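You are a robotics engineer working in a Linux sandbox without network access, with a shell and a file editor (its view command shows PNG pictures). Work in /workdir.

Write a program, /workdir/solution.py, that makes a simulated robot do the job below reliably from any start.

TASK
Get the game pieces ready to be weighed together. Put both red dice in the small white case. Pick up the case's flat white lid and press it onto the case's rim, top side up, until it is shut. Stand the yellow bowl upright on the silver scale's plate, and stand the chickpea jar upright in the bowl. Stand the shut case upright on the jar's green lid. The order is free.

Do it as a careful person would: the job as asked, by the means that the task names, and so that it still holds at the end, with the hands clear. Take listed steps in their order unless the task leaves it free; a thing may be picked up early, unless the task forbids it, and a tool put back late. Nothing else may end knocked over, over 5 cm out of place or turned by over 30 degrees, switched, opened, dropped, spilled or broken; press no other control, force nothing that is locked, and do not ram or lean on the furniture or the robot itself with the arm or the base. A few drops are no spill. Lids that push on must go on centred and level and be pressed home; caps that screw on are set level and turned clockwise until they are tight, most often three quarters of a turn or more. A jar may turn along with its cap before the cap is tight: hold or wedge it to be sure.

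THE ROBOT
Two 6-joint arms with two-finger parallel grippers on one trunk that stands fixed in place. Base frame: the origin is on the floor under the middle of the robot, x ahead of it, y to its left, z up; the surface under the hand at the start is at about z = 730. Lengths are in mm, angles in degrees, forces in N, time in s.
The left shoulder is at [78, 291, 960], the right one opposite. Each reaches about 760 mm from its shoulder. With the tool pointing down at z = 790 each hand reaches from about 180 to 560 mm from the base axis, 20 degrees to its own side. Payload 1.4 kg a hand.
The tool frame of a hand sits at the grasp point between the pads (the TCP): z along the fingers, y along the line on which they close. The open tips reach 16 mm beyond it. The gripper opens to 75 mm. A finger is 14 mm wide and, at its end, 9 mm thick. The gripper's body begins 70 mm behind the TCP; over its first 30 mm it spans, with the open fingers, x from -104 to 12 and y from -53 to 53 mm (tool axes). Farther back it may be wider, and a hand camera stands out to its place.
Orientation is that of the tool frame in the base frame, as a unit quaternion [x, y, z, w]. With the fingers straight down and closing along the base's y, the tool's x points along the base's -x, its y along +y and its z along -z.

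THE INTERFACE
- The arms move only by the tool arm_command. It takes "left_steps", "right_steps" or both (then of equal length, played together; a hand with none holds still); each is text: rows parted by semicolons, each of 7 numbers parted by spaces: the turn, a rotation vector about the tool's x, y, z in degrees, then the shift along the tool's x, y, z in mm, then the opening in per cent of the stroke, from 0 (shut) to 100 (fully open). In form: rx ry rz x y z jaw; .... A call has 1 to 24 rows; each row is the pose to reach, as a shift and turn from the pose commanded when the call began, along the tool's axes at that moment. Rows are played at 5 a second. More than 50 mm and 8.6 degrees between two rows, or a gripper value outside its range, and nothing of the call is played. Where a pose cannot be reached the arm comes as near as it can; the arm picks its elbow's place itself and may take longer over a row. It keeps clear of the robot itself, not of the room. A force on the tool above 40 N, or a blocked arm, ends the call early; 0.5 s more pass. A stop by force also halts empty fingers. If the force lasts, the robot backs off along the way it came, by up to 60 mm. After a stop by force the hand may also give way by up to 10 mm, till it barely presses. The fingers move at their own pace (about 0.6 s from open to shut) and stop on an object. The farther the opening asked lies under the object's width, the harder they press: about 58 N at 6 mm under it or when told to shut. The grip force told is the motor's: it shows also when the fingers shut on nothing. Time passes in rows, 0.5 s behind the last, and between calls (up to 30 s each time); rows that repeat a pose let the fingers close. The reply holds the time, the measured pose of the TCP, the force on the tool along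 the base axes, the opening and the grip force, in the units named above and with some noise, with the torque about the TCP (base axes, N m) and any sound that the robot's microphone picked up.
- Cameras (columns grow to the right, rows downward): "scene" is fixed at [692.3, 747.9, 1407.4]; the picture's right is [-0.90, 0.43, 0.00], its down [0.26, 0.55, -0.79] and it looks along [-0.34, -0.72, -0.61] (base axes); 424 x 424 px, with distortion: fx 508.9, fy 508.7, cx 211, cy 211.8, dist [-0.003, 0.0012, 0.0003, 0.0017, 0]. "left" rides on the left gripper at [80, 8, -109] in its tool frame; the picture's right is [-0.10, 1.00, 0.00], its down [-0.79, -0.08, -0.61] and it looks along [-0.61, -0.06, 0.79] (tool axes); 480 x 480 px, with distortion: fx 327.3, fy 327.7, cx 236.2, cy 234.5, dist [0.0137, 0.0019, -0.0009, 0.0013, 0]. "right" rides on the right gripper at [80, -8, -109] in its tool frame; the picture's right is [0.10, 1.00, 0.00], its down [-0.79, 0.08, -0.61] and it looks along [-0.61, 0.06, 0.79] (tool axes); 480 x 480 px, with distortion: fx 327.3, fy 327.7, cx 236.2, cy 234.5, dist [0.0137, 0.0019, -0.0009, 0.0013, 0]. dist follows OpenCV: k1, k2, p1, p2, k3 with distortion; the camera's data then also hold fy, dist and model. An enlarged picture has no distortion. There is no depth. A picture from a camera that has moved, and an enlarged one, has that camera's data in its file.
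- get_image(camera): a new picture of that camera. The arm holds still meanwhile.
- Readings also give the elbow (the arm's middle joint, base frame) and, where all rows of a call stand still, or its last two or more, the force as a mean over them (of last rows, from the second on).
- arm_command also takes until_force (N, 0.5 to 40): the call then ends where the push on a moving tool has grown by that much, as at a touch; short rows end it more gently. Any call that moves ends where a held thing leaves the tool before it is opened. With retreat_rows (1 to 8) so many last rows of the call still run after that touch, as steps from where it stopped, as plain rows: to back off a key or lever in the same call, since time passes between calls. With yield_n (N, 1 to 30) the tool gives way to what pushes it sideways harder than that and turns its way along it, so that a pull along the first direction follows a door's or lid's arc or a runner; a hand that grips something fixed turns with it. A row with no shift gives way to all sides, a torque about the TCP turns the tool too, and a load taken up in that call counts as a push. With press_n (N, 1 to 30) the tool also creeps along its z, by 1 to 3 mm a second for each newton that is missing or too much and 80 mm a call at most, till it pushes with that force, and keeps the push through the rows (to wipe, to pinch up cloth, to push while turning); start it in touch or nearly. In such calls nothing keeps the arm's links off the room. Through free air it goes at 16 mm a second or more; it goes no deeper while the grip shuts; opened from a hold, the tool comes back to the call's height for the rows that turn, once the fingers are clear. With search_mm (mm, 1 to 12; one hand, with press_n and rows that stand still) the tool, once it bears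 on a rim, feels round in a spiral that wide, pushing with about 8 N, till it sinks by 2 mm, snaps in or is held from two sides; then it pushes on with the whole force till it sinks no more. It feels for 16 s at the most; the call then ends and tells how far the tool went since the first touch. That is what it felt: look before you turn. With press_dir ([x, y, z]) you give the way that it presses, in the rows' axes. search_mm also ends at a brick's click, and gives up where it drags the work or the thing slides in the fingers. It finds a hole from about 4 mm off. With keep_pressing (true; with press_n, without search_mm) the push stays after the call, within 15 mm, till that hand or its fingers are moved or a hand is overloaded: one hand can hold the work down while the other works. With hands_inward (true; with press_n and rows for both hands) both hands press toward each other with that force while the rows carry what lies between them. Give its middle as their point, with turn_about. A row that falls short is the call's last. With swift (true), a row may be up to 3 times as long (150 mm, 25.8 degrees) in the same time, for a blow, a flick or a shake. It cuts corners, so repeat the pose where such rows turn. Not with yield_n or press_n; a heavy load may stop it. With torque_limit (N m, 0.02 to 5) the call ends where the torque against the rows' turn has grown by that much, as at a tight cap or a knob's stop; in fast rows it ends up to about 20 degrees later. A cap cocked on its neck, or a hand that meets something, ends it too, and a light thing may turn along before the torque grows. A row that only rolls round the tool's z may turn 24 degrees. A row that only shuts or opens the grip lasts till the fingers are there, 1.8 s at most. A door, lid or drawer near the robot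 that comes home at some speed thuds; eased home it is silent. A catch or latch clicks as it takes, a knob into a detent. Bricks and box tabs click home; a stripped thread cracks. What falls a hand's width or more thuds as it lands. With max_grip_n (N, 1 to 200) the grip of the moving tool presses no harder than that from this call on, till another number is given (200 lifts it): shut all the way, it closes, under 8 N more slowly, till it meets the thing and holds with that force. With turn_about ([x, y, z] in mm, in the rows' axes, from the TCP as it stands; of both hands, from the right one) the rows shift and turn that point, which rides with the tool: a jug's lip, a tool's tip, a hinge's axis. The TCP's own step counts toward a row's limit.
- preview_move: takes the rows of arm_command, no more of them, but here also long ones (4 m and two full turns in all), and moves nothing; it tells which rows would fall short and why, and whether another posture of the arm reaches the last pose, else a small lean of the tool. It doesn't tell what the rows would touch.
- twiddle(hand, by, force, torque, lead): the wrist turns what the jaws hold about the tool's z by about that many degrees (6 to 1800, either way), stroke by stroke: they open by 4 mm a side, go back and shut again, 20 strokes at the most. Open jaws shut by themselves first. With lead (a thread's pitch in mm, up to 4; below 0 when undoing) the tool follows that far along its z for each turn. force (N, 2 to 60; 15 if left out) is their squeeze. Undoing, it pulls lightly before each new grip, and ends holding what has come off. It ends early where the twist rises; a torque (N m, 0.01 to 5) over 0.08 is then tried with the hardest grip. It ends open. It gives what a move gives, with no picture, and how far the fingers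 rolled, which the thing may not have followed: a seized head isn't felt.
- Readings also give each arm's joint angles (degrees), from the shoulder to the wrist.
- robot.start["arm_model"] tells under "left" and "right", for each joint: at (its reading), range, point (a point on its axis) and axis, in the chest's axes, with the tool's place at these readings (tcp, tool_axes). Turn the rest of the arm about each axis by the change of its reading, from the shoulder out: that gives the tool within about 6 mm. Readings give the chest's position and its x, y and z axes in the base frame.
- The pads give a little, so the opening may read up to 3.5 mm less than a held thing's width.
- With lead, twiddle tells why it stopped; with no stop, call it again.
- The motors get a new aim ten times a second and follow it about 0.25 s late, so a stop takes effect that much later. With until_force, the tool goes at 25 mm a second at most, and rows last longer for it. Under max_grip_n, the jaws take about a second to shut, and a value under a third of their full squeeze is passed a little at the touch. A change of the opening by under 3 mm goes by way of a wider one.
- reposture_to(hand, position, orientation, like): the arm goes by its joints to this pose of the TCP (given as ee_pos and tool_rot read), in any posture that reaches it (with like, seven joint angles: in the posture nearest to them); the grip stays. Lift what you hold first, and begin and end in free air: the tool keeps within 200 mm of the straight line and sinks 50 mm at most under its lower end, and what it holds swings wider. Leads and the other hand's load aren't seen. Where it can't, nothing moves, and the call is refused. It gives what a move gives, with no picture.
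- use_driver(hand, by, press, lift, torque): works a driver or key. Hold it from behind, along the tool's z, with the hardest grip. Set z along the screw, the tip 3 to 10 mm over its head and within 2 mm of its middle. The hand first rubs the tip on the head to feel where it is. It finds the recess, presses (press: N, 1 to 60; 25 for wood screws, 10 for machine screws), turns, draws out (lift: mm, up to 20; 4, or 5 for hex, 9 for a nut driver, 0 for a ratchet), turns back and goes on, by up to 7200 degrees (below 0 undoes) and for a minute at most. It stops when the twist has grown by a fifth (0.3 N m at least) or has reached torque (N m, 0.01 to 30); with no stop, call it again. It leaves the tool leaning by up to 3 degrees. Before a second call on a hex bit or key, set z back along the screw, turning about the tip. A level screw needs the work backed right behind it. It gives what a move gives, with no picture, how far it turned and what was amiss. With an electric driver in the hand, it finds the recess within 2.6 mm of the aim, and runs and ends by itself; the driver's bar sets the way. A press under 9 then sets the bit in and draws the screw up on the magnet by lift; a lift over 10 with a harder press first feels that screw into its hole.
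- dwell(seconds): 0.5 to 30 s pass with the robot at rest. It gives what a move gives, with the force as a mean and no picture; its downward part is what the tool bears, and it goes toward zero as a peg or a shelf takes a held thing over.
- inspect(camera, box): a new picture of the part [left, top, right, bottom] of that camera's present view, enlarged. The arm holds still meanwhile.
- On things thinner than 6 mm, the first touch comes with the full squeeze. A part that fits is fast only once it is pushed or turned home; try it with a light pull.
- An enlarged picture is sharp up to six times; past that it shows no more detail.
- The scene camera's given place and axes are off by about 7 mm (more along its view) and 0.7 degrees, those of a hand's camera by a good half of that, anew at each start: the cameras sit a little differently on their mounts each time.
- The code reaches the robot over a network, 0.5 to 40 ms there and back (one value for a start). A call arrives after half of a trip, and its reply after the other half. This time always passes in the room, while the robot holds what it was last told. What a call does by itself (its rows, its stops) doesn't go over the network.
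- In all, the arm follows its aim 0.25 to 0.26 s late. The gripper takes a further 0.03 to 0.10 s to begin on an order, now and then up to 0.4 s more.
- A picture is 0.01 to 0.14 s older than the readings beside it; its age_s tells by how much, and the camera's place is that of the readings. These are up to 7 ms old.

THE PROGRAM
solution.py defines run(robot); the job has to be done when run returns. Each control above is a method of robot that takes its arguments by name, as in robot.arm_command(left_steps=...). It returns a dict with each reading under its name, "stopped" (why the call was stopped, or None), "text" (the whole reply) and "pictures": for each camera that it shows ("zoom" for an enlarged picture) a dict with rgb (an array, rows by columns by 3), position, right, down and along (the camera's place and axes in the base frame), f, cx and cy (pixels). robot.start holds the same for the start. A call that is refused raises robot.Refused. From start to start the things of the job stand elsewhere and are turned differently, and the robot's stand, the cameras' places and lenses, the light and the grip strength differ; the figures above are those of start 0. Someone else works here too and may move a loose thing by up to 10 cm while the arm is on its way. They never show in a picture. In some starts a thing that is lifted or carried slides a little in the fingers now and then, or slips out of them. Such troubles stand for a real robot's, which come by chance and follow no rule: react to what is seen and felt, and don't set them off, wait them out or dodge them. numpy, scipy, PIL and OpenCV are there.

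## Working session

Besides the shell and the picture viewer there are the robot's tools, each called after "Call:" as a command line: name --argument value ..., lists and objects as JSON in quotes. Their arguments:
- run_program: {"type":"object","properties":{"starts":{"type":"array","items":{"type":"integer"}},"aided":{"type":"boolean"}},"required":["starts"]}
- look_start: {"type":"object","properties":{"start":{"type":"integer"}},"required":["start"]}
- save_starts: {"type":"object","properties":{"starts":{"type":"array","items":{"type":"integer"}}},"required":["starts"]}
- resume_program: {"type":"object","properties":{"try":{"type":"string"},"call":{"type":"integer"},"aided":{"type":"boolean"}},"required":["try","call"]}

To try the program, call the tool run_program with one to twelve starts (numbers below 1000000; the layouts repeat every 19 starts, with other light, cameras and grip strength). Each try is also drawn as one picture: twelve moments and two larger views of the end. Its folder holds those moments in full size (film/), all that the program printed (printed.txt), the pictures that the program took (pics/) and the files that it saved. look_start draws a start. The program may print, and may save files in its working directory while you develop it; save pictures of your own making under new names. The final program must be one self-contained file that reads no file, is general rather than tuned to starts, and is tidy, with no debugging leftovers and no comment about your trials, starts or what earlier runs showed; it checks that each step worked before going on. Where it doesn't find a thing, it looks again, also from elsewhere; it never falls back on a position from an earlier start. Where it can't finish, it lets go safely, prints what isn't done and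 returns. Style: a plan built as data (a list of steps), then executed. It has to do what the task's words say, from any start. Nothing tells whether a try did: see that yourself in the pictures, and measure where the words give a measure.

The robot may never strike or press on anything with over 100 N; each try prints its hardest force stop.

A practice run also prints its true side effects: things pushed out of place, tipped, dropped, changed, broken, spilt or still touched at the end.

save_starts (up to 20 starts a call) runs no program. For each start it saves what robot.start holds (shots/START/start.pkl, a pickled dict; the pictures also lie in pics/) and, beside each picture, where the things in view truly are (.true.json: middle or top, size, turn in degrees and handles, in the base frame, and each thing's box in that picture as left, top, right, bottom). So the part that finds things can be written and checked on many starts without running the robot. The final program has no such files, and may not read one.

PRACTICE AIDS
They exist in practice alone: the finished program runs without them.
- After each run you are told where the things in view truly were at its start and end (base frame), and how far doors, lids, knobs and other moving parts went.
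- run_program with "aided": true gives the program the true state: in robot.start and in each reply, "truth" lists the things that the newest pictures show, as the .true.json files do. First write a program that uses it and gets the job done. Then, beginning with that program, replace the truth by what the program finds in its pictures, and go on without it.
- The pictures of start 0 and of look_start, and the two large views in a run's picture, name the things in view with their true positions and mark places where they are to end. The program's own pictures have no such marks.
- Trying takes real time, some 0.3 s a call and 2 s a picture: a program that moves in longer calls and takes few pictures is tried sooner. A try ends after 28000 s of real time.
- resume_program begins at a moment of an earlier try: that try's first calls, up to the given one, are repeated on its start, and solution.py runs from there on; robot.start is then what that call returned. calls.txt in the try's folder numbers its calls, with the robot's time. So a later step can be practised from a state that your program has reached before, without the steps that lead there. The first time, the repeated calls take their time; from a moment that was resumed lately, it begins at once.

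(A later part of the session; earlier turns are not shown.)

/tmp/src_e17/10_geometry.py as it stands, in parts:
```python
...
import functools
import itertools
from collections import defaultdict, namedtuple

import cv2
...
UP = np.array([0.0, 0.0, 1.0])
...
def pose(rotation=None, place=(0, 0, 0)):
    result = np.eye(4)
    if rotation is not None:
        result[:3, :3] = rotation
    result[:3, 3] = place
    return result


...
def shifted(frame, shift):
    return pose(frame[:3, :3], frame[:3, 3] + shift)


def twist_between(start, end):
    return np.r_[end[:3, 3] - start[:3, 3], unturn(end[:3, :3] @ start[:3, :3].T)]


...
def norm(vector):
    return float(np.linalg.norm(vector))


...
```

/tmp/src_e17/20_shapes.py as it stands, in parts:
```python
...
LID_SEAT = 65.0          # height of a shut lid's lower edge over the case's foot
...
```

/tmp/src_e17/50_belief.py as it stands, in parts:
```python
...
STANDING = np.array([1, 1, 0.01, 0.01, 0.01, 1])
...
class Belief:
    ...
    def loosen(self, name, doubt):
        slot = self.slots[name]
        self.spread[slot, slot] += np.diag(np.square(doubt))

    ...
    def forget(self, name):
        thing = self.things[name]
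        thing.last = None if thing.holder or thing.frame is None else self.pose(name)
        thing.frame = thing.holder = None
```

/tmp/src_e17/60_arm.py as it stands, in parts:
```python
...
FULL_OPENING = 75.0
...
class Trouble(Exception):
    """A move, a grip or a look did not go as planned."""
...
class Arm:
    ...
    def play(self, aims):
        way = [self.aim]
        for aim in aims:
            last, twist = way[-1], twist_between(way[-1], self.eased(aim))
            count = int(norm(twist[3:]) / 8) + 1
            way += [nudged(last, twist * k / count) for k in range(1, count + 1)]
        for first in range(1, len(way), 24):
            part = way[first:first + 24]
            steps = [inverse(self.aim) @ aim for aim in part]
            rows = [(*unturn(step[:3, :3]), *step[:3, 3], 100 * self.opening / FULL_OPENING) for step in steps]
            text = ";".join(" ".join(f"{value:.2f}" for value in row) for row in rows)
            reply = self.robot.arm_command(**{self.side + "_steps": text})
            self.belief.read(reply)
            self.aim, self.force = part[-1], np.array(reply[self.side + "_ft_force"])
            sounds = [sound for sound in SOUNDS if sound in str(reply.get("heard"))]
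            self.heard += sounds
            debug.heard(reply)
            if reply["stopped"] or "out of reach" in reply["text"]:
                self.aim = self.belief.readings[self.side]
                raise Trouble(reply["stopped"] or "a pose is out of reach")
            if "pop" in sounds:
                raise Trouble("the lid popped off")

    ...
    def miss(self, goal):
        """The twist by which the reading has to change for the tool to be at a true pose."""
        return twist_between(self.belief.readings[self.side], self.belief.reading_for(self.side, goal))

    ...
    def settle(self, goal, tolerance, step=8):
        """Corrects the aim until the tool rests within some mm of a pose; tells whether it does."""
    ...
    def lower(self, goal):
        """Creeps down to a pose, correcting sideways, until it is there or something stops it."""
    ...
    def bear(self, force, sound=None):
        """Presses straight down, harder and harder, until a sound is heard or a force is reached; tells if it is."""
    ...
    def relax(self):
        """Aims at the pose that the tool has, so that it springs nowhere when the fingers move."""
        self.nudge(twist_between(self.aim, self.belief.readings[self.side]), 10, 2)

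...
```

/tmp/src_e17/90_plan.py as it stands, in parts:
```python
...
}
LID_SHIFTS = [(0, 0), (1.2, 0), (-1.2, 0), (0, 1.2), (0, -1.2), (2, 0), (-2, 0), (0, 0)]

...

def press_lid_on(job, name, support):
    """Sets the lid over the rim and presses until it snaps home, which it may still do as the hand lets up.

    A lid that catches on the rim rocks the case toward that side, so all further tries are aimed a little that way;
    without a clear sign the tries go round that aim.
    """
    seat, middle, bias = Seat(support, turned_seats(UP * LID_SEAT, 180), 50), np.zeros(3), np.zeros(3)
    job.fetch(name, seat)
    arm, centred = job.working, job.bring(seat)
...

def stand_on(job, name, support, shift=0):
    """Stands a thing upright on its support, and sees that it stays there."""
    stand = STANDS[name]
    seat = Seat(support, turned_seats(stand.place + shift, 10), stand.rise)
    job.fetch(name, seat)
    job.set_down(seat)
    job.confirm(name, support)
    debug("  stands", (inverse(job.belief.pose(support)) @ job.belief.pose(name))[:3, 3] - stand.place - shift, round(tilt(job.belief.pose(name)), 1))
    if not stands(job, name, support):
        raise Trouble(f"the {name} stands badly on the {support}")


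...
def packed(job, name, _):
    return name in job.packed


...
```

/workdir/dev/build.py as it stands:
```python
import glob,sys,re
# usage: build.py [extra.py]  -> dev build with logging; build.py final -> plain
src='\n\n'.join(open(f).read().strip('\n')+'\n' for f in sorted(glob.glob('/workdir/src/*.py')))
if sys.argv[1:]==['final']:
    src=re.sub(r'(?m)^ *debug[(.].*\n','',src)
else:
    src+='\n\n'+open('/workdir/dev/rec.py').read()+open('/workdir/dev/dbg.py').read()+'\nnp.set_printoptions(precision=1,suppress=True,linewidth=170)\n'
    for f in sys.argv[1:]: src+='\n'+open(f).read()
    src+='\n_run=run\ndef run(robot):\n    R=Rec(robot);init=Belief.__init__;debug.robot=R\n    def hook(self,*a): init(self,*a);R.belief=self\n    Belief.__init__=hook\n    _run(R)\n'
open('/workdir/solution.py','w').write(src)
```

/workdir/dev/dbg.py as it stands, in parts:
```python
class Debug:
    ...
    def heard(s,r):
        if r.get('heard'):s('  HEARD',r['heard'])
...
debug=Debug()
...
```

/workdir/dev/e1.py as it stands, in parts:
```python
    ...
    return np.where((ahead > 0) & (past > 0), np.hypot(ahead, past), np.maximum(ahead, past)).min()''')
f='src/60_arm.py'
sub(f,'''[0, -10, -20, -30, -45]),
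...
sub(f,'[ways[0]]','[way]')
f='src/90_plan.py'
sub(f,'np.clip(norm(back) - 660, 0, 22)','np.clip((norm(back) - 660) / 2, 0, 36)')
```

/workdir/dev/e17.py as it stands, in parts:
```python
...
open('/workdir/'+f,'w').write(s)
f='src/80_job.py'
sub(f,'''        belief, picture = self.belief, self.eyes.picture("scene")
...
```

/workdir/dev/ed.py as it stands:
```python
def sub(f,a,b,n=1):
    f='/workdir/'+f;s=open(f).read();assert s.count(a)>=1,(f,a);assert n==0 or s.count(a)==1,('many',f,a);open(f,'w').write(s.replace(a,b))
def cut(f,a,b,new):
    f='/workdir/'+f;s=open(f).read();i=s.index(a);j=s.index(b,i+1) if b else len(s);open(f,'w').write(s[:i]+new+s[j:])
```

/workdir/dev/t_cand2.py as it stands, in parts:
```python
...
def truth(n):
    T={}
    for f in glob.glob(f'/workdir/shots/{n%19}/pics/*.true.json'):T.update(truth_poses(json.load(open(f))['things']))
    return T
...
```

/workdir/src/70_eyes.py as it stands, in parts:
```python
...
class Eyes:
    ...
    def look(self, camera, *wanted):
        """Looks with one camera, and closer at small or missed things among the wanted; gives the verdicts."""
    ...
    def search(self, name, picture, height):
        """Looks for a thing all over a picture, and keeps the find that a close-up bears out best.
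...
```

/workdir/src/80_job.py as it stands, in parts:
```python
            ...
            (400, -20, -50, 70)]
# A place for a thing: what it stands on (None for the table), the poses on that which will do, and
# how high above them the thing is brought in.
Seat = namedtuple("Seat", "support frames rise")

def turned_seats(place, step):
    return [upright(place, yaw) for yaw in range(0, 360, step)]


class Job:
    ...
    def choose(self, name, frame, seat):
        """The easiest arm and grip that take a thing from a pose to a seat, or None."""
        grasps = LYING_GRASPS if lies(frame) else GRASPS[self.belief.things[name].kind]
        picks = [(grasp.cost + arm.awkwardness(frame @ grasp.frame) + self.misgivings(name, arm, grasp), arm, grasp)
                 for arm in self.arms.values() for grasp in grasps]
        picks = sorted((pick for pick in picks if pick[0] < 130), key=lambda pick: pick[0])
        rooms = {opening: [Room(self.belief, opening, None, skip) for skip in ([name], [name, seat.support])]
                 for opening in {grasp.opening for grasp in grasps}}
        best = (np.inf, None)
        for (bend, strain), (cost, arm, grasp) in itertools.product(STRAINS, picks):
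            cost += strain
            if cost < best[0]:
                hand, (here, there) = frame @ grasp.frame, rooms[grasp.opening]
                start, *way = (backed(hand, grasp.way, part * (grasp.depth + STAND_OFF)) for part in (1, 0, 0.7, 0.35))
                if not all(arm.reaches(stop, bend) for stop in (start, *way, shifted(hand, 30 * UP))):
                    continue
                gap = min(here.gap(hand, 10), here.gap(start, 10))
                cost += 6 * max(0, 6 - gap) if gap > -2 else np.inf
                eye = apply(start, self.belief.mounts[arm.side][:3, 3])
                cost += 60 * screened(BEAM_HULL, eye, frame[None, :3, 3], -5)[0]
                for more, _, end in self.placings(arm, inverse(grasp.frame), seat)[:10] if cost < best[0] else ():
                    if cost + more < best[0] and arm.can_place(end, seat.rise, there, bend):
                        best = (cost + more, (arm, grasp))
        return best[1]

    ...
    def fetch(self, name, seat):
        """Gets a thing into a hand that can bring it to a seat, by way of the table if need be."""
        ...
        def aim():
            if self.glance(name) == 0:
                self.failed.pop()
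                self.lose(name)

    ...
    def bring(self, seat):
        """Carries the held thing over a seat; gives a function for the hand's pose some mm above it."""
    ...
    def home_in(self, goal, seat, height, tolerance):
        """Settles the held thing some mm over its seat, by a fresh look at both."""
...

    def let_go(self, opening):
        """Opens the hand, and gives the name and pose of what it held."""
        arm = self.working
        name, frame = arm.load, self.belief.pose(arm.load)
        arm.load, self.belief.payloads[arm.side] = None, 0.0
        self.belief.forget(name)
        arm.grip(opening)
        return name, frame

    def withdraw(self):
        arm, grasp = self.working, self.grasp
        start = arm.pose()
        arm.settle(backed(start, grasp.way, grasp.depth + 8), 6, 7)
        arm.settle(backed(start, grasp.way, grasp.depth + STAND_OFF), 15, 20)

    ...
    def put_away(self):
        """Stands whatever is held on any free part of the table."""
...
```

```bash
cd /workdir/dev; head -30 ../src/10_geometry.py; python3 - <<'E'
from ed import *
sub('src/60_arm.py','''            if reply["stopped"] or "out of reach" in reply["text"]:
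                self.aim = self.belief.readings[self.side]
                raise Trouble(reply["stopped"] or "a pose is out of reach")
''','''            short = re.search(r"out of reach\\D*(\\d+)", reply["text"])
            if reply["stopped"]:
                self.aim = self.belief.readings[self.side]
                raise Trouble(reply["stopped"])
            if short:
                self.aim = way[first + int(short[1]) - 2]          # the row before stays in command
                raise Trouble("a pose is out of reach")
''')
sub('src/10_geometry.py','import itertools\n','import itertools\nimport re\n')
f='src/80_job.py'
sub(f,'''# A place for a thing: what it stands on (None for the table), the poses on that which will do, and
# how high above them the thing is brought in.
Seat = namedtuple("Seat", "support frames rise")''','''# A place for a thing: what it stands on (None for the table), the poses on that which will do, how
# high above them the thing is brought in, and the widest grip that it may be held with.
Seat = namedtuple("Seat", "support frames rise widest", defaults=[FULL_OPENING])''')
sub(f,'''for arm in self.arms.values() for grasp in grasps]''','''for arm in self.arms.values() for grasp in grasps if grasp.width <= seat.widest]''')
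sub(f,'''    def let_go(self, opening):''','''    def pivot(self):
        """By how many degrees the held thing has turned in the fingers."""
        arm = self.working
        return norm(twist_between(arm.pose(), self.belief.pose(arm.load) @ self.grasp.frame)[3:])

    def let_go(self, opening):''')
f='src/90_plan.py'
sub(f,'''LID_SHIFTS = [(0, 0), (1.2, 0), (-1.2, 0), (0, 1.2), (0, -1.2), (2, 0), (-2, 0), (0, 0)]''','''LID_SHIFTS = [(0, 0), (1.2, 0), (-1.2, 0), (0, 1.2), (0, -1.2), (2, 0)]
PRESSED_DOUBT = [1, 0.2, 1, 0.5, 4, 0.5]          # how far a press may shift the lid in the fingers''')
cut(f,'def press_lid_on(','def stand_on(','''def snap_lid(job, name, seat):
    """Sets the held lid over the rim and presses, try by try; tells whether it snaps home, perhaps as the hand lets up.

    A lid that catches on the rim rocks the case toward that side, so all further tries are aimed a little that way;
    without a clear sign the tries go round that aim.
    """
    arm, centred, middle, bias = job.working, job.bring(seat), np.zeros(3), np.zeros(3)

    def goal(height):
        return shifted(centred(height), bias)

    arm.heard.clear()
    arm.settle(goal(32), 2.5)
    job.eyes.look(arm.side, seat.support, name)
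    for shift in LID_SHIFTS:
        job.home_in(goal, seat, 18, 0.8)
        arm.lower(goal(2))
        arm.bear(14, "snap")
        debug.truth(name, seat.support)
        axes = job.belief.pose(seat.support)[:3, :2]
        rocked = -arm.miss(goal(0))[:3] @ axes[:, 1]
        debug("   rocked", round(rocked, 1), bias, "pivot", round(job.pivot(), 1))
        if "snap" not in arm.heard:
            arm.relax()
        if "snap" not in arm.heard:
            arm.settle(goal(32), 2.5, 6)
        if "snap" in arm.heard:
            arm.lower(goal(0))
            return True
        job.belief.loosen(name, PRESSED_DOUBT)
        job.belief.loosen(seat.support, STANDING)
        job.eyes.look(arm.side, seat.support, name)
        if job.pivot() > 9:
            break
        middle += axes[:, 1] * np.clip(rocked / 3, -1.1, 1.1)
        bias[:] = middle + axes @ shift * (abs(rocked) < 2.2)
    return False


def press_lid_on(job, name, support):
    """Holds the lid by its long sides if that can be done: it then pivots least when the case rocks under it."""
    seat = Seat(support, turned_seats(UP * LID_SEAT, 180), 50)
    try:
        job.fetch(name, seat._replace(widest=45))
    except Blocked:
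        job.fetch(name, seat)
    arm = job.working
    if not snap_lid(job, name, seat):
        job.put_away()
        raise Trouble("the lid did not snap home")
    arm.bear(10)
    arm.relax()
    job.packed.add(name)
    job.belief.things[support].kind = "shut case"
    job.belief.loosen(support, 2 * STANDING)
    job.let_go(job.grasp.opening)
    job.withdraw()
    debug.truth(name, support)
    if not job.eyes.look(arm.side, support)[support]:
        job.belief.forget(support)


''')
E
cat x_short.py; grep -n "^def twist_between" -A6 ../src/10_geometry.py
```

```text
"""Put two dice in a case, shut it, and stack bowl, jar and case on a kitchen scale.

Lengths are in mm and angles in degrees; a pose is a 4 x 4 matrix in the base frame.
"""
import copy
import functools
import itertools
from collections import defaultdict, namedtuple

import cv2
import numpy as np
from scipy.spatial import ConvexHull
from scipy.spatial.transform import Rotation

# ---------------------------------------------------------------- geometry

UP = np.array([0.0, 0.0, 1.0])
SIDES = {"left": 1, "right": -1}
TABLE = 730.0


def pose(rotation=None, place=(0, 0, 0)):
    result = np.eye(4)
    if rotation is not None:
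        result[:3, :3] = rotation
    result[:3, 3] = place
    return result


def inverse(frame):
PLAN=PLAN[3:5]
56:def twist_between(start, end):
57-    return np.r_[end[:3, 3] - start[:3, 3], unturn(end[:3, :3] @ start[:3, :3].T)]
58-
59-
60-def lever(arm):
61-    """Carries a small twist from a point to another that lies `arm` away."""
62-    x, y, z = np.radians(arm)
```

```bash
cd /workdir; echo 'PLAN=[PLAN[2]._replace(after=())]' > dev/x_lid.py; python3 dev/build.py dev/x_lid.py; awk 'length>120' src/*.py | grep -v debug
```

```text
(no output)
```

Call:
run_program --starts '[167,170,83,135,136,137,158,127,174,78,82,148]' --aided true

```text
start 167: the program ran to its end; ended at 112 s after 78 calls; force stops 0; side effects: none; picture: runs/035_start167/film.png
truly, at the start (base frame, mm): dice middle [379.0, 20.0, 738.0], turned -128.0 degrees; small case middle [402.0, -32.0, 765.0], turned -120.0 degrees; dice middle [477.0, 54.0, 738.0], turned 9.0 degrees; bowl middle [472.0, -193.0, 758.0], turned -79.0 degrees; kitchen scale pan top [690.0, -27.0, 748.0], turned -135.0 degrees; chickpea jar middle [551.0, 292.0, 784.0], turned -26.0 degrees; chickpea jar lid middle [551.0, 292.0, 834.0], turned -26.0 degrees; small case lid middle [544.0, 149.0, 735.0], turned -135.0 degrees; kitchen scale tare button middle [578.0, 8.0, 749.0], slid to -0.0 (shut 0.0, open 2.0)
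truly, at the end (base frame, mm): dice middle [379.0, 20.0, 738.0], turned -128.0 degrees; small case middle [402.0, -32.0, 765.0], turned -120.0 degrees; dice middle [477.0, 54.0, 738.0], turned 9.0 degrees; bowl middle [472.0, -193.0, 758.0], turned -79.0 degrees; kitchen scale pan top [690.0, -27.0, 748.0], turned -135.0 degrees; chickpea jar middle [551.0, 292.0, 784.0], turned -26.0 degrees; chickpea jar lid middle [551.0, 292.0, 834.0], turned -26.0 degrees
truly, parts that move: kitchen scale tare button slides from 0 (shut) to 2 (open) mm: -0 at the start, -0 to -0 on the way, -0 at the end
press the lid onto the case
the job is done

start 170: the program ran to its end; ended at 286 s after 235 calls; force stops 0; side effects: none; picture: runs/035_start170/film.png
truly, at the start (base frame, mm): dice middle [383.0, 57.0, 738.0], turned -177.0 degrees; small case middle [418.0, -2.0, 765.0], turned 14.0 degrees; dice middle [537.0, 180.0, 738.0], turned 132.0 degrees; bowl middle [580.0, -249.0, 758.0], turned -112.0 degrees; kitchen scale pan top [736.0, -51.0, 748.0], turned -135.0 degrees; chickpea jar middle [778.0, 279.0, 784.0], turned 139.0 degrees; chickpea jar lid middle [778.0, 279.0, 834.0], turned 139.0 degrees; small case lid middle [590.0, 124.0, 735.0], turned -135.0 degrees; kitchen scale tare button middle [624.0, -17.0, 749.0], slid to -0.0 (shut 0.0, open 2.0)
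truly, at the end (base frame, mm): dice middle [383.0, 57.0, 738.0], turned -177.0 degrees; small case middle [419.0, 0.0, 765.0], turned 18.0 degrees; dice middle [537.0, 180.0, 738.0], turned 132.0 degrees; bowl middle [580.0, -249.0, 758.0], turned -112.0 degrees; kitchen scale pan top [736.0, -51.0, 748.0], turned -135.0 degrees; chickpea jar middle [778.0, 279.0, 784.0], turned 139.0 degrees; chickpea jar lid middle [778.0, 279.0, 834.0], turned 139.0 degrees
truly, parts that move: kitchen scale tare button slides from 0 (shut) to 2 (open) mm: -0 at the start, -0 to -0 on the way, -0 at the end
press the lid onto the case
  trouble: the lid did not snap home
press the lid onto the case
the job is done

start 83: the program ran to its end; ended at 137 s after 113 calls; force stops 0; side effects: none; picture: runs/035_start83/film.png
truly, at the start (base frame, mm): dice middle [215.0, -120.0, 738.0], turned -105.0 degrees; small case middle [346.0, -30.0, 765.0], turned 20.0 degrees; dice middle [373.0, 45.0, 738.0], turned -160.0 degrees; bowl middle [383.0, -261.0, 758.0], turned 111.0 degrees; kitchen scale pan top [567.0, -102.0, 748.0], turned -135.0 degrees; chickpea jar middle [632.0, 83.0, 784.0], turned -111.0 degrees; chickpea jar lid middle [632.0, 83.0, 834.0], turned -111.0 degrees; small case lid middle [421.0, 74.0, 735.0], turned -135.0 degrees; kitchen scale tare button middle [455.0, -67.0, 749.0], slid to -0.0 (shut 0.0, open 2.0); kitchen scale middle [554.0, -89.0, 739.0], turned -135.0 degrees
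truly, at the end (base frame, mm): dice middle [215.0, -120.0, 738.0], turned -105.0 degrees; small case middle [347.0, -28.0, 765.0], turned 21.0 degrees; dice middle [373.0, 45.0, 738.0], turned -160.0 degrees; bowl middle [383.0, -261.0, 758.0], turned 111.0 degrees; kitchen scale pan top [567.0, -102.0, 748.0], turned -135.0 degrees; chickpea jar middle [632.0, 83.0, 784.0], turned -111.0 degrees; chickpea jar lid middle [632.0, 83.0, 834.0], turned -111.0 degrees
truly, parts that move: kitchen scale tare button slides from 0 (shut) to 2 (open) mm: -0 at the start, -0 to -0 on the way, -0 at the end
press the lid onto the case
the job is done

start 135: the program ran to its end; ended at 184 s after 138 calls; force stops 0; side effects: none; picture: runs/035_start135/film.png
truly, at the start (base frame, mm): dice middle [378.0, -119.0, 738.0], turned 159.0 degrees; small case middle [324.0, -57.0, 765.0], turned 17.0 degrees; dice middle [279.0, 55.0, 738.0], turned 111.0 degrees; bowl middle [453.0, -367.0, 758.0], turned 41.0 degrees; kitchen scale pan top [572.0, -145.0, 748.0], turned -135.0 degrees; chickpea jar middle [462.0, 138.0, 784.0], turned 108.0 degrees; chickpea jar lid middle [462.0, 138.0, 834.0], turned 108.0 degrees; kitchen scale tare button middle [460.0, -110.0, 749.0], slid to -0.0 (shut 0.0, open 2.0); small case lid middle [426.0, 30.0, 735.0], turned -135.0 degrees; kitchen scale middle [559.0, -132.0, 739.0], turned -135.0 degrees
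truly, at the end (base frame, mm): dice middle [378.0, -119.0, 738.0], turned 159.0 degrees; small case middle [324.0, -58.0, 765.0], turned 16.0 degrees; dice middle [279.0, 55.0, 738.0], turned 111.0 degrees; bowl middle [453.0, -367.0, 758.0], turned 41.0 degrees; kitchen scale pan top [572.0, -145.0, 748.0], turned -135.0 degrees; chickpea jar middle [462.0, 138.0, 784.0], turned 108.0 degrees; chickpea jar lid middle [462.0, 138.0, 834.0], turned 108.0 degrees; small case lid middle [324.0, -58.0, 800.0], turned 15.0 degrees
truly, parts that move: kitchen scale tare button slides from 0 (shut) to 2 (open) mm: -0 at the start, -0 to -0 on the way, -0 at the end
press the lid onto the case
  trouble: the lid needed another grip
press the lid onto the case
the job is done

start 136: the program ran to its end; ended at 140 s after 113 calls; force stops 0; side effects: none; picture: runs/035_start136/film.png
truly, at the start (base frame, mm): dice middle [430.0, -49.0, 738.0], turned -94.0 degrees; small case middle [387.0, -28.0, 765.0], turned 31.0 degrees; dice middle [542.0, 229.0, 738.0], turned -114.0 degrees; bowl middle [528.0, -289.0, 758.0], turned -14.0 degrees; kitchen scale pan top [680.0, -37.0, 748.0], turned -135.0 degrees; chickpea jar middle [759.0, 218.0, 784.0], turned 116.0 degrees; chickpea jar lid middle [759.0, 218.0, 834.0], turned 116.0 degrees; small case lid middle [535.0, 139.0, 735.0], turned -135.0 degrees; kitchen scale tare button middle [568.0, -2.0, 749.0], slid to -0.0 (shut 0.0, open 2.0)
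truly, at the end (base frame, mm): dice middle [430.0, -49.0, 738.0], turned -94.0 degrees; small case middle [386.0, -28.0, 765.0], turned 31.0 degrees; dice middle [542.0, 229.0, 738.0], turned -114.0 degrees; bowl middle [528.0, -289.0, 758.0], turned -14.0 degrees; kitchen scale pan top [680.0, -37.0, 748.0], turned -135.0 degrees; chickpea jar middle [759.0, 218.0, 784.0], turned 116.0 degrees; chickpea jar lid middle [759.0, 218.0, 834.0], turned 116.0 degrees
truly, parts that move: kitchen scale tare button slides from 0 (shut) to 2 (open) mm: -0 at the start, -0 to -0 on the way, -0 at the end
press the lid onto the case
the job is done

start 137: the program ran to its end; ended at 120 s after 84 calls; force stops 0; side effects: none; picture: runs/035_start137/film.png
truly, at the start (base frame, mm): dice middle [317.0, -65.0, 738.0], turned 2.0 degrees; small case middle [418.0, -25.0, 765.0], turned 76.0 degrees; dice middle [284.0, -26.0, 738.0], turned -169.0 degrees; bowl middle [448.0, -190.0, 758.0], turned -21.0 degrees; kitchen scale pan top [629.0, -88.0, 748.0], turned -135.0 degrees; chickpea jar middle [664.0, 285.0, 784.0], turned -85.0 degrees; chickpea jar lid middle [664.0, 285.0, 834.0], turned -85.0 degrees; kitchen scale tare button middle [517.0, -53.0, 749.0], slid to -0.0 (shut 0.0, open 2.0); small case lid middle [484.0, 88.0, 735.0], turned -135.0 degrees; kitchen scale middle [617.0, -75.0, 739.0], turned -135.0 degrees
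truly, at the end (base frame, mm): dice middle [317.0, -65.0, 738.0], turned 2.0 degrees; small case middle [412.0, -22.0, 765.0], turned 76.0 degrees; dice middle [284.0, -26.0, 738.0], turned -169.0 degrees; bowl middle [448.0, -190.0, 758.0], turned -21.0 degrees; kitchen scale pan top [629.0, -88.0, 748.0], turned -135.0 degrees; chickpea jar middle [664.0, 285.0, 784.0], turned -85.0 degrees; chickpea jar lid middle [664.0, 285.0, 834.0], turned -85.0 degrees
truly, parts that move: kitchen scale tare button slides from 0 (shut) to 2 (open) mm: -0 at the start, -0 to -0 on the way, -0 at the end
press the lid onto the case
the job is done

start 158: the program ran to its end; ended at 179 s after 143 calls; force stops 0; side effects: none; picture: runs/035_start158/film.png
truly, at the start (base frame, mm): dice middle [190.0, -87.0, 738.0], turned -41.0 degrees; small case middle [389.0, 81.0, 765.0], turned -140.0 degrees; dice middle [399.0, 11.0, 738.0], turned 19.0 degrees; bowl middle [372.0, -329.0, 758.0], turned 151.0 degrees; kitchen scale pan top [598.0, -132.0, 748.0], turned -135.0 degrees; chickpea jar middle [547.0, 154.0, 784.0], turned 177.0 degrees; chickpea jar lid middle [547.0, 154.0, 834.0], turned 177.0 degrees; small case lid middle [452.0, 43.0, 735.0], turned -135.0 degrees; kitchen scale tare button middle [485.0, -97.0, 749.0], slid to -0.0 (shut 0.0, open 2.0); kitchen scale middle [585.0, -119.0, 739.0], turned -135.0 degrees
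truly, at the end (base frame, mm): dice middle [190.0, -87.0, 738.0], turned -41.0 degrees; small case middle [387.0, 79.0, 765.0], turned -140.0 degrees; dice middle [399.0, 11.0, 738.0], turned 19.0 degrees; bowl middle [372.0, -329.0, 758.0], turned 151.0 degrees; kitchen scale pan top [598.0, -132.0, 748.0], turned -135.0 degrees; chickpea jar middle [547.0, 154.0, 784.0], turned 177.0 degrees; chickpea jar lid middle [547.0, 154.0, 834.0], turned 177.0 degrees; small case lid middle [387.0, 79.0, 800.0], turned -140.0 degrees
truly, parts that move: kitchen scale tare button slides from 0 (shut) to 2 (open) mm: -0 at the start, -0 to -0 on the way, -0 at the end
press the lid onto the case
  trouble: the lid needed another grip
press the lid onto the case
the job is done

start 127: the program ran to its end; ended at 122 s after 82 calls; force stops 0; side effects: none; picture: runs/035_start127/film.png
truly, at the start (base frame, mm): dice middle [569.0, 93.0, 738.0], turned -67.0 degrees; small case middle [489.0, 23.0, 765.0], turned -127.0 degrees; dice middle [523.0, 300.0, 738.0], turned 150.0 degrees; bowl middle [390.0, -171.0, 758.0], turned -62.0 degrees; kitchen scale pan top [724.0, 7.0, 748.0], turned -135.0 degrees; chickpea jar middle [742.0, 325.0, 784.0], turned 96.0 degrees; chickpea jar lid middle [742.0, 325.0, 834.0], turned 96.0 degrees; small case lid middle [578.0, 182.0, 735.0], turned -135.0 degrees; kitchen scale tare button middle [612.0, 42.0, 749.0], slid to -0.0 (shut 0.0, open 2.0)
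truly, at the end (base frame, mm): dice middle [569.0, 93.0, 738.0], turned -67.0 degrees; small case middle [490.0, 24.0, 765.0], turned -126.0 degrees; dice middle [523.0, 300.0, 738.0], turned 150.0 degrees; bowl middle [390.0, -171.0, 758.0], turned -62.0 degrees; kitchen scale pan top [724.0, 7.0, 748.0], turned -135.0 degrees; chickpea jar middle [742.0, 325.0, 784.0], turned 96.0 degrees; chickpea jar lid middle [742.0, 325.0, 834.0], turned 96.0 degrees
truly, parts that move: kitchen scale tare button slides from 0 (shut) to 2 (open) mm: -0 at the start, -0 to -0 on the way, -0 at the end
press the lid onto the case
the job is done

start 174: the program ran to its end; ended at 104 s after 73 calls; force stops 0; side effects: none; picture: runs/035_start174/film.png
truly, at the start (base frame, mm): dice middle [430.0, -49.0, 738.0], turned -94.0 degrees; small case middle [387.0, -28.0, 765.0], turned 31.0 degrees; dice middle [542.0, 229.0, 738.0], turned -114.0 degrees; bowl middle [528.0, -289.0, 758.0], turned -14.0 degrees; kitchen scale pan top [680.0, -37.0, 748.0], turned -135.0 degrees; chickpea jar middle [759.0, 218.0, 784.0], turned 116.0 degrees; chickpea jar lid middle [759.0, 218.0, 834.0], turned 116.0 degrees; small case lid middle [535.0, 139.0, 735.0], turned -135.0 degrees; kitchen scale tare button middle [568.0, -2.0, 749.0], slid to -0.0 (shut 0.0, open 2.0)
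truly, at the end (base frame, mm): dice middle [430.0, -49.0, 738.0], turned -94.0 degrees; small case middle [386.0, -28.0, 765.0], turned 31.0 degrees; dice middle [542.0, 229.0, 738.0], turned -114.0 degrees; bowl middle [528.0, -289.0, 758.0], turned -14.0 degrees; kitchen scale pan top [680.0, -37.0, 748.0], turned -135.0 degrees; chickpea jar middle [759.0, 218.0, 784.0], turned 116.0 degrees; chickpea jar lid middle [759.0, 218.0, 834.0], turned 116.0 degrees
truly, parts that move: kitchen scale tare button slides from 0 (shut) to 2 (open) mm: -0 at the start, -0 to -0 on the way, -0 at the end
press the lid onto the case
the job is done

start 78: the program crashed; ended at 816 s after 465 calls; force stops 0; side effects: white case tipped; picture: runs/035_start78/film.png
truly, at the start (base frame, mm): dice middle [378.0, -119.0, 738.0], turned 159.0 degrees; small case middle [324.0, -57.0, 765.0], turned 17.0 degrees; dice middle [279.0, 55.0, 738.0], turned 111.0 degrees; bowl middle [453.0, -367.0, 758.0], turned 41.0 degrees; kitchen scale pan top [572.0, -145.0, 748.0], turned -135.0 degrees; chickpea jar middle [462.0, 138.0, 784.0], turned 108.0 degrees; chickpea jar lid middle [462.0, 138.0, 834.0], turned 108.0 degrees; small case lid middle [426.0, 30.0, 735.0], turned -135.0 degrees; kitchen scale tare button middle [460.0, -110.0, 749.0], slid to -0.0 (shut 0.0, open 2.0); kitchen scale middle [559.0, -132.0, 739.0], turned -135.0 degrees
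truly, at the end (base frame, mm): dice middle [378.0, -119.0, 738.0], turned 159.0 degrees; small case middle [257.0, -80.0, 754.0], turned 8.0 degrees; dice middle [279.0, 55.0, 738.0], turned 111.0 degrees; bowl middle [453.0, -367.0, 758.0], turned 41.0 degrees; kitchen scale pan top [572.0, -145.0, 748.0], turned -135.0 degrees; chickpea jar middle [462.0, 138.0, 784.0], turned 108.0 degrees; chickpea jar lid middle [462.0, 138.0, 834.0], turned 108.0 degrees; kitchen scale tare button middle [460.0, -110.0, 749.0], slid to -0.0 (shut 0.0, open 2.0); kitchen scale middle [559.0, -132.0, 739.0], turned -135.0 degrees; small case lid middle [465.0, 2.0, 735.0], turned -179.0 degrees
truly, parts that move: kitchen scale tare button slides from 0 (shut) to 2 (open) mm: -0 at the start, -0 to -0 on the way, -0 at the end
press the lid onto the case
  trouble: the lid is not where it was
press the lid onto the case
  trouble: the lid needed another grip
press the lid onto the case
  trouble: the case is not where it was
  trouble: can't find the case
press the lid onto the case
  trouble: dev time limit
Traceback (most recent call last):
  File "solution.py", line 2160, in run
    _run(R)
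    ~~~~^^^
  File "solution.py", line 2064, in run
    trouble = attempt(job, job.find, [step.thing, step.support]) \
              ~~~~~~~^^^^^^^^^^^^^^^^^^^^^^^^^^^^^^^^^^^^^^^^^^^
  File "solution.py", line 2047, in attempt
    debug.odd(trouble)
    ~~~~~~~~~^^^^^^^^^
  File "solution.py", line 2116, in odd
    if isinstance(t,SystemError):raise t
                                 ^^^^^^^
  File "solution.py", line 2043, in attempt
    action(*arguments)
    ~~~~~~^^^^^^^^^^^^
  File "solution.py", line 1572, in find
    for picture in (outlooks or self.outlooks()) if self.wanted(names) else ():
                   ^^^^^^^^^^^^^^^^^^^^^^^^^^^^^^^^^^^^^^^^^^^^^^^^^^^^^^^^^^^
  File "solution.py", line 1532, in outlooks
    yield self.eyes.picture(arm.side)
          ~~~~~~~~~~~~~~~~~^^^^^^^^^^
  File "solution.py", line 1229, in picture
    picture = self.views[camera] = self.develop(camera, self.robot.get_image(camera=camera)["pictures"][camera])
                                                        ~~~~~~~~~~~~~~~~~~~~^^^^^^^^^^^^^^^
  File "solution.py", line 2092, in call
    if time.time()-s.t0>2400:raise SystemError('dev time limit')
                             ^^^^^^^^^^^^^^^^^^^^^^^^^^^^^^^^^^^
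SystemError: dev time limit

start 82: the program ran to its end; ended at 238 s after 204 calls; force stops 0; side effects: none; picture: runs/035_start82/film.png
truly, at the start (base frame, mm): dice middle [190.0, -87.0, 738.0], turned -41.0 degrees; small case middle [389.0, 81.0, 765.0], turned -140.0 degrees; dice middle [399.0, 11.0, 738.0], turned 19.0 degrees; bowl middle [372.0, -329.0, 758.0], turned 151.0 degrees; kitchen scale pan top [598.0, -132.0, 748.0], turned -135.0 degrees; chickpea jar middle [547.0, 154.0, 784.0], turned 177.0 degrees; chickpea jar lid middle [547.0, 154.0, 834.0], turned 177.0 degrees; kitchen scale tare button middle [485.0, -97.0, 749.0], slid to -0.0 (shut 0.0, open 2.0); small case lid middle [452.0, 43.0, 735.0], turned -135.0 degrees; kitchen scale middle [585.0, -119.0, 739.0], turned -135.0 degrees
truly, at the end (base frame, mm): dice middle [190.0, -87.0, 738.0], turned -41.0 degrees; small case middle [392.0, 84.0, 765.0], turned -138.0 degrees; dice middle [399.0, 11.0, 738.0], turned 19.0 degrees; bowl middle [372.0, -329.0, 758.0], turned 151.0 degrees; kitchen scale pan top [598.0, -132.0, 748.0], turned -135.0 degrees; chickpea jar middle [547.0, 154.0, 784.0], turned 177.0 degrees; chickpea jar lid middle [547.0, 154.0, 834.0], turned 177.0 degrees; small case lid middle [392.0, 84.0, 800.0], turned -139.0 degrees
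truly, parts that move: kitchen scale tare button slides from 0 (shut) to 2 (open) mm: -0 at the start, -0 to -0 on the way, -0 at the end
press the lid onto the case
  trouble: the lid needed another grip
press the lid onto the case
the job is done

start 148: the program ran to its end; ended at 109 s after 78 calls; force stops 0; side effects: none; picture: runs/035_start148/film.png
truly, at the start (base frame, mm): dice middle [379.0, 20.0, 738.0], turned -128.0 degrees; small case middle [402.0, -32.0, 765.0], turned -120.0 degrees; dice middle [477.0, 54.0, 738.0], turned 9.0 degrees; bowl middle [472.0, -193.0, 758.0], turned -79.0 degrees; kitchen scale pan top [690.0, -27.0, 748.0], turned -135.0 degrees; chickpea jar middle [551.0, 292.0, 784.0], turned -26.0 degrees; chickpea jar lid middle [551.0, 292.0, 834.0], turned -26.0 degrees; small case lid middle [544.0, 149.0, 735.0], turned -135.0 degrees; kitchen scale tare button middle [578.0, 8.0, 749.0], slid to -0.0 (shut 0.0, open 2.0)
truly, at the end (base frame, mm): dice middle [379.0, 20.0, 738.0], turned -128.0 degrees; small case middle [401.0, -30.0, 765.0], turned -121.0 degrees; dice middle [477.0, 54.0, 738.0], turned 9.0 degrees; bowl middle [472.0, -193.0, 758.0], turned -79.0 degrees; kitchen scale pan top [690.0, -27.0, 748.0], turned -135.0 degrees; chickpea jar middle [551.0, 292.0, 784.0], turned -26.0 degrees; chickpea jar lid middle [551.0, 292.0, 834.0], turned -26.0 degrees
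truly, parts that move: kitchen scale tare button slides from 0 (shut) to 2 (open) mm: -0 at the start, -0 to -0 on the way, -0 at the end
press the lid onto the case
the job is done
```

```bash
cd /workdir; for s in 167 170 83 135 136 137 158 127 174 78 82 148; do echo "== $s"; grep -h "^pick\|rocked\|trouble" runs/035_start$s/debug.txt | cut -c1-100 | head -14; done; sed -n '/needed another grip/,/is not where/p' runs/035_start78/debug.txt | cut -c1-220 | head -70
```

```text
== 167
pick lid left [510.3 -17.9 748.3  62.7  -0.   22.   -0. ]
   rocked 2.5 [0. 0. 0.] pivot 1.7
== 170
pick lid left [560.6 -19.2 748.   63.8   0.  -10.   -0. ]
   rocked -1.0 [0. 0. 0.] pivot 1.4
  trouble: the lid did not snap home
pick lid left [482.4 -29.  748.9 -60.9  -0.    6.   -0. ]
   rocked 0.9 [0. 0. 0.] pivot 8.8
   rocked -0.1 [-0.1  0.3  0. ] pivot 8.8
   rocked -0.2 [1.1 0.6 0. ] pivot 1.9
== 83
pick lid right [517.1  46.  748.8  -0.7   0.   14.    0. ]
   rocked 5.1 [0. 0. 0.] pivot 0.7
   rocked 0.8 [-0.4  1.   0. ] pivot 0.6
== 135
pick lid right [491.1  42.2 748.3 -87.1  -0.   22.   -0. ]
  trouble: the lid needed another grip
pick lid right [491.4  36.8 748.3 -38.    0.   22.    0. ]
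   rocked -0.2 [0. 0. 0.] pivot 0.6
== 136
pick lid left [504.1 -19.9 748.3  65.   -0.   22.   -0. ]
   rocked 0.2 [0. 0. 0.] pivot 1.2
   rocked 0.7 [-0.  0.  0.] pivot 1.1
== 137
pick lid left [476.7 -26.7 747.5  72.   -0.   30.   -0. ]
   rocked 5.0 [0. 0. 0.] pivot 0.7
== 158
pick lid left [469.7 -33.1 748.3 -11.4   0.   22.    0. ]
  trouble: the lid needed another grip
pick lid right [483.7  35.6 748.8 -35.1  -0.   14.   -0. ]
   rocked -0.0 [0. 0. 0.] pivot 0.9
== 127
pick lid left [531.2 -12.6 748.8  57.5  -0.   14.   -0. ]
   rocked 2.8 [0. 0. 0.] pivot 1.4
== 174
pick lid left [503.8 -19.4 748.3  64.6   0.   22.    0. ]
   rocked 1.0 [0. 0. 0.] pivot 0.6
== 78
pick lid right [487.4  41.2 748.8  93.4  -0.   14.   -0. ]
  trouble: the lid is not where it was
pick lid left [452.5 -36.9 748.3  -8.8   0.   22.    0. ]
  trouble: the lid needed another grip
pick lid right [492.8  36.5 748.8   9.1   0.   14.    0. ]
   rocked 0.5 [0. 0. 0.] pivot 9.5
   rocked 0.7 [-0.   0.2  0. ] pivot 8.9
   rocked -0.6 [ 1.   0.7 -0. ] pivot 8.0
  trouble: the case is not where it was
  trouble: can't find the case
  trouble: dev time limit
== 82
pick lid left [463.3 -33.5 748.3 -10.8   0.   22.    0. ]
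  trouble: the lid needed another grip
pick lid right [496.9  37.3 748.8 -37.1  -0.   14.   -0. ]
   rocked -3.8 [0. 0. 0.] pivot 0.4
   rocked 4.1 [ 0.7 -0.8 -0. ] pivot 0.4
   rocked -0.6 [0. 0. 0.] pivot 0.5
== 148
pick lid left [509.9 -17.7 748.3  62.8   0.   22.    0. ]
   rocked 2.9 [0. 0. 0.] pivot 1.7
  trouble: the lid needed another grip
   #32 s bowl+0.70/0.6/1 jar+0.90/1.0/1 case+0.94/0.6/3 lid+0.59/1.0/2 scale+0.84/0.8/1
press the lid onto the case
pick lid right [492.8  36.5 748.8   9.1   0.   14.    0. ]
   #33 r lid+0.84/1.0/2 scale+0.88/0.5/3
   #34 r lid+0.77/1.0/1
   #35 r lid+0.43/1.0/0 scale+0.78/0.3/5
   #36 r lid+0.52/1.0/0
  at grasp [ 5.5  4.2 -3.2  1.1 -1.6  0.1] [-4.9 -3.4  4.6]
   TRUTH lid [463, 3, 735] yaw -134 tilt 0 err [-3.8 -7.4 -0. ]
   bear 0 0.0 [-4.9 -3.4  4.6] []
   touch 2.6
  width 40.0
   #37 r lid+0.49/0.9/5 scale+0.88/0.4/1
   #38 r lid+0.63/0.9/2
   TRUTH lid [462, 2, 766] yaw -134 tilt 0 err [-5.7 -8.2  0.1]
   #39 r jar+0.90/0.4/5 case+0.85/1.0/5 lid-0.37/0.9/-1 die 1+0.97/1.0/2 die 2+0.81/1.0/3 scale+0.80/0.6/1
   #40 r case+0.80/1.0/2 lid-0.38/0.9/-1 (again)-0.38/0.9/-1
   #41 r case+0.75/0.6/4 lid+0.45/0.9/0 die 1+0.90/1.0/2 die 2+0.75/1.0/1 scale+0.78/0.4/1
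   #42 r case+0.68/0.6/1 lid+0.51/0.9/0
   #43 s case+0.66/0.7/5 lid+0.48/0.4/8
   #44 r case+0.79/0.5/7 lid+0.47/0.9/2 die 1+0.78/1.0/1 die 2+0.76/1.0/1 scale+0.69/0.4/2
   #45 r case+0.76/0.5/2 lid+0.55/0.9/0
   TRUTH case [324, -57, 765] yaw 17 tilt 0 err [-4.8 -5.2  0.3] | lid [329, -57, 815] yaw -162 tilt 8 err [-10.9  -5.6   2.5]
   lower 7 [-0.5 -0.5 -2.5 -0.3  0.1 -0.1] [-2.3 -2.2  4.3]
   bear 6 0.5 [-2.  -1.3 14.4] []
   TRUTH lid [330, -54, 802] yaw -162 tilt 8 err [-9.7 -7.3  2. ] | case [324, -56, 765] yaw 17 tilt 0 err [-4.8 -6.2  0.3]
   rocked 0.5 [0. 0. 0.] pivot 9.5
   #46 r case+0.78/0.6/1 lid+0.44/0.9/1 die 1+0.84/1.0/2 die 2+0.73/1.0/1 scale+0.77/0.4/1
   #47 r case+0.71/0.6/2 lid+0.48/0.9/0
   #48 s case+0.67/0.7/5 lid+0.45/0.4/2
   #49 r case+0.77/0.6/1 lid+0.49/0.9/0 die 1+0.89/1.0/1 die 2+0.71/1.0/1 scale+0.75/0.4/1
   #50 r case+0.77/0.6/1 lid+0.50/0.9/0
   TRUTH case [324, -57, 765] yaw 18 tilt 0 err [-4.9 -5.1  0.3] | lid [329, -55, 815] yaw -161 tilt 7 err [-9.1 -6.6  2.1]
   lower 8 [-0.4 -0.3 -2.2 -0.1  0.2  0.2] [-2.7 -1.6  4.2]
   bear 5 0.8 [ 1.5  0.1 15. ] []
   TRUTH lid [329, -55, 802] yaw -161 tilt 8 err [-9.3 -6.   1.5] | case [324, -57, 765] yaw 18 tilt 0 err [-4.9 -5.1  0.3]
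   rocked 0.7 [-0.   0.2  0. ] pivot 8.9
   #51 r case+0.75/0.6/1 lid+0.43/0.9/0 die 1+0.81/1.0/1 die 2+0.73/1.0/1 scale+0.77/0.4/1
   #52 r case+0.70/0.6/1 lid+0.47/0.9/0
   #53 s case+0.65/0.7/3 lid+0.43/0.4/3
   #54 r case+0.73/0.6/1 lid+0.46/0.9/0 die 1+0.84/1.0/0 die 2+0.74/1.0/1 scale+0.76/0.4/1
   #55 r case+0.78/0.6/1 lid+0.51/0.9/0
   TRUTH case [323, -58, 765] yaw 19 tilt 0 err [-4.4 -4.2  0.3] | lid [330, -55, 815] yaw -161 tilt 7 err [-10.3  -6.8   1.9]
   lower 7 [-0.3 -1.4 -2.5 -0.2  0.2  0. ] [0.4 0.5 5.6]
   bear 5 1.0 [-2.3 -1.2 14.2] []
   TRUTH lid [330, -55, 802] yaw -161 tilt 8 err [-9.4 -6.9  1.6] | case [323, -57, 765] yaw 19 tilt 0 err [-4.4 -5.2  0.3]
   rocked -0.6 [ 1.   0.7 -0. ] pivot 8.0
   #56 r case-0.04/0.6/-1 lid-0.37/0.9/-1 die 1+0.81/1.0/0 die 2+0.76/1.0/1 scale+0.76/0.4/2
   #56 r scale+0.76/0.4/2 case-0.03/0.6/-1 lid-0.37/0.9/-1 die 1+0.81/1.0/0 die 2+0.76/1.0/1
   #56 r case-0.06/0.7/-1 lid-0.37/0.9/-1 die 1+0.79/1.0/3 die 2+0.76/1.0/1 scale+0.82/0.4/6
   #56 r die 1+0.79/1.0/3 case-0.07/0.7/-1 lid-0.37/0.9/-1 die 2+0.76/1.0/1 scale+0.82/0.4/6
   #56 r die 2+0.76/1.0/4 case-0.04/0.6/-1 lid-0.37/0.9/-1 die 1+0.81/1.0/1 scale+0.80/0.4/6
   #56 r scale+0.79/0.4/9 case-0.05/0.6/-1 lid-0.37/0.9/-1 die 1+0.84/1.0/1 die 2+0.78/1.0/1
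   #57 r case-0.03/0.6/-1 (again)-0.20/0.6/-1 lid-0.34/0.9/-1 (again)-0.53/0.9/-1
   #58 s case-0.11/0.7/-1 (again)-0.16/0.7/-1
   #59 r case-0.04/0.5/-1 lid+0.72/0.9/6 die 1+0.89/1.0/0 die 2+0.72/1.0/0 scale+0.73/0.4/1
   #59 r case-0.34/0.6/-1 lid+0.72/0.9/6 die 1+0.89/1.0/3 die 2+0.74/1.0/1 scale+0.77/0.4/5
   #59 r die 1+0.89/1.0/3 case-0.06/0.6/-1 lid+0.72/0.9/6 die 2+0.74/1.0/1 scale+0.79/0.4/5
   #59 r die 2+0.74/1.0/4 case-0.05/0.6/-1 lid+0.72/0.9/6 die 1+0.86/1.0/1 scale+0.77/0.4/5
   #59 r case-0.34/0.6/-1 lid+0.72/0.9/6 die 1+0.89/1.0/3 die 2+0.74/1.0/1
   #60 r case-0.01/0.6/-1 (again)-0.16/0.6/-1 lid+0.66/0.9/0
   #61 s case-0.12/0.7/-1 (again)-0.05/0.7/-1
  trouble: the case is not where it was
```

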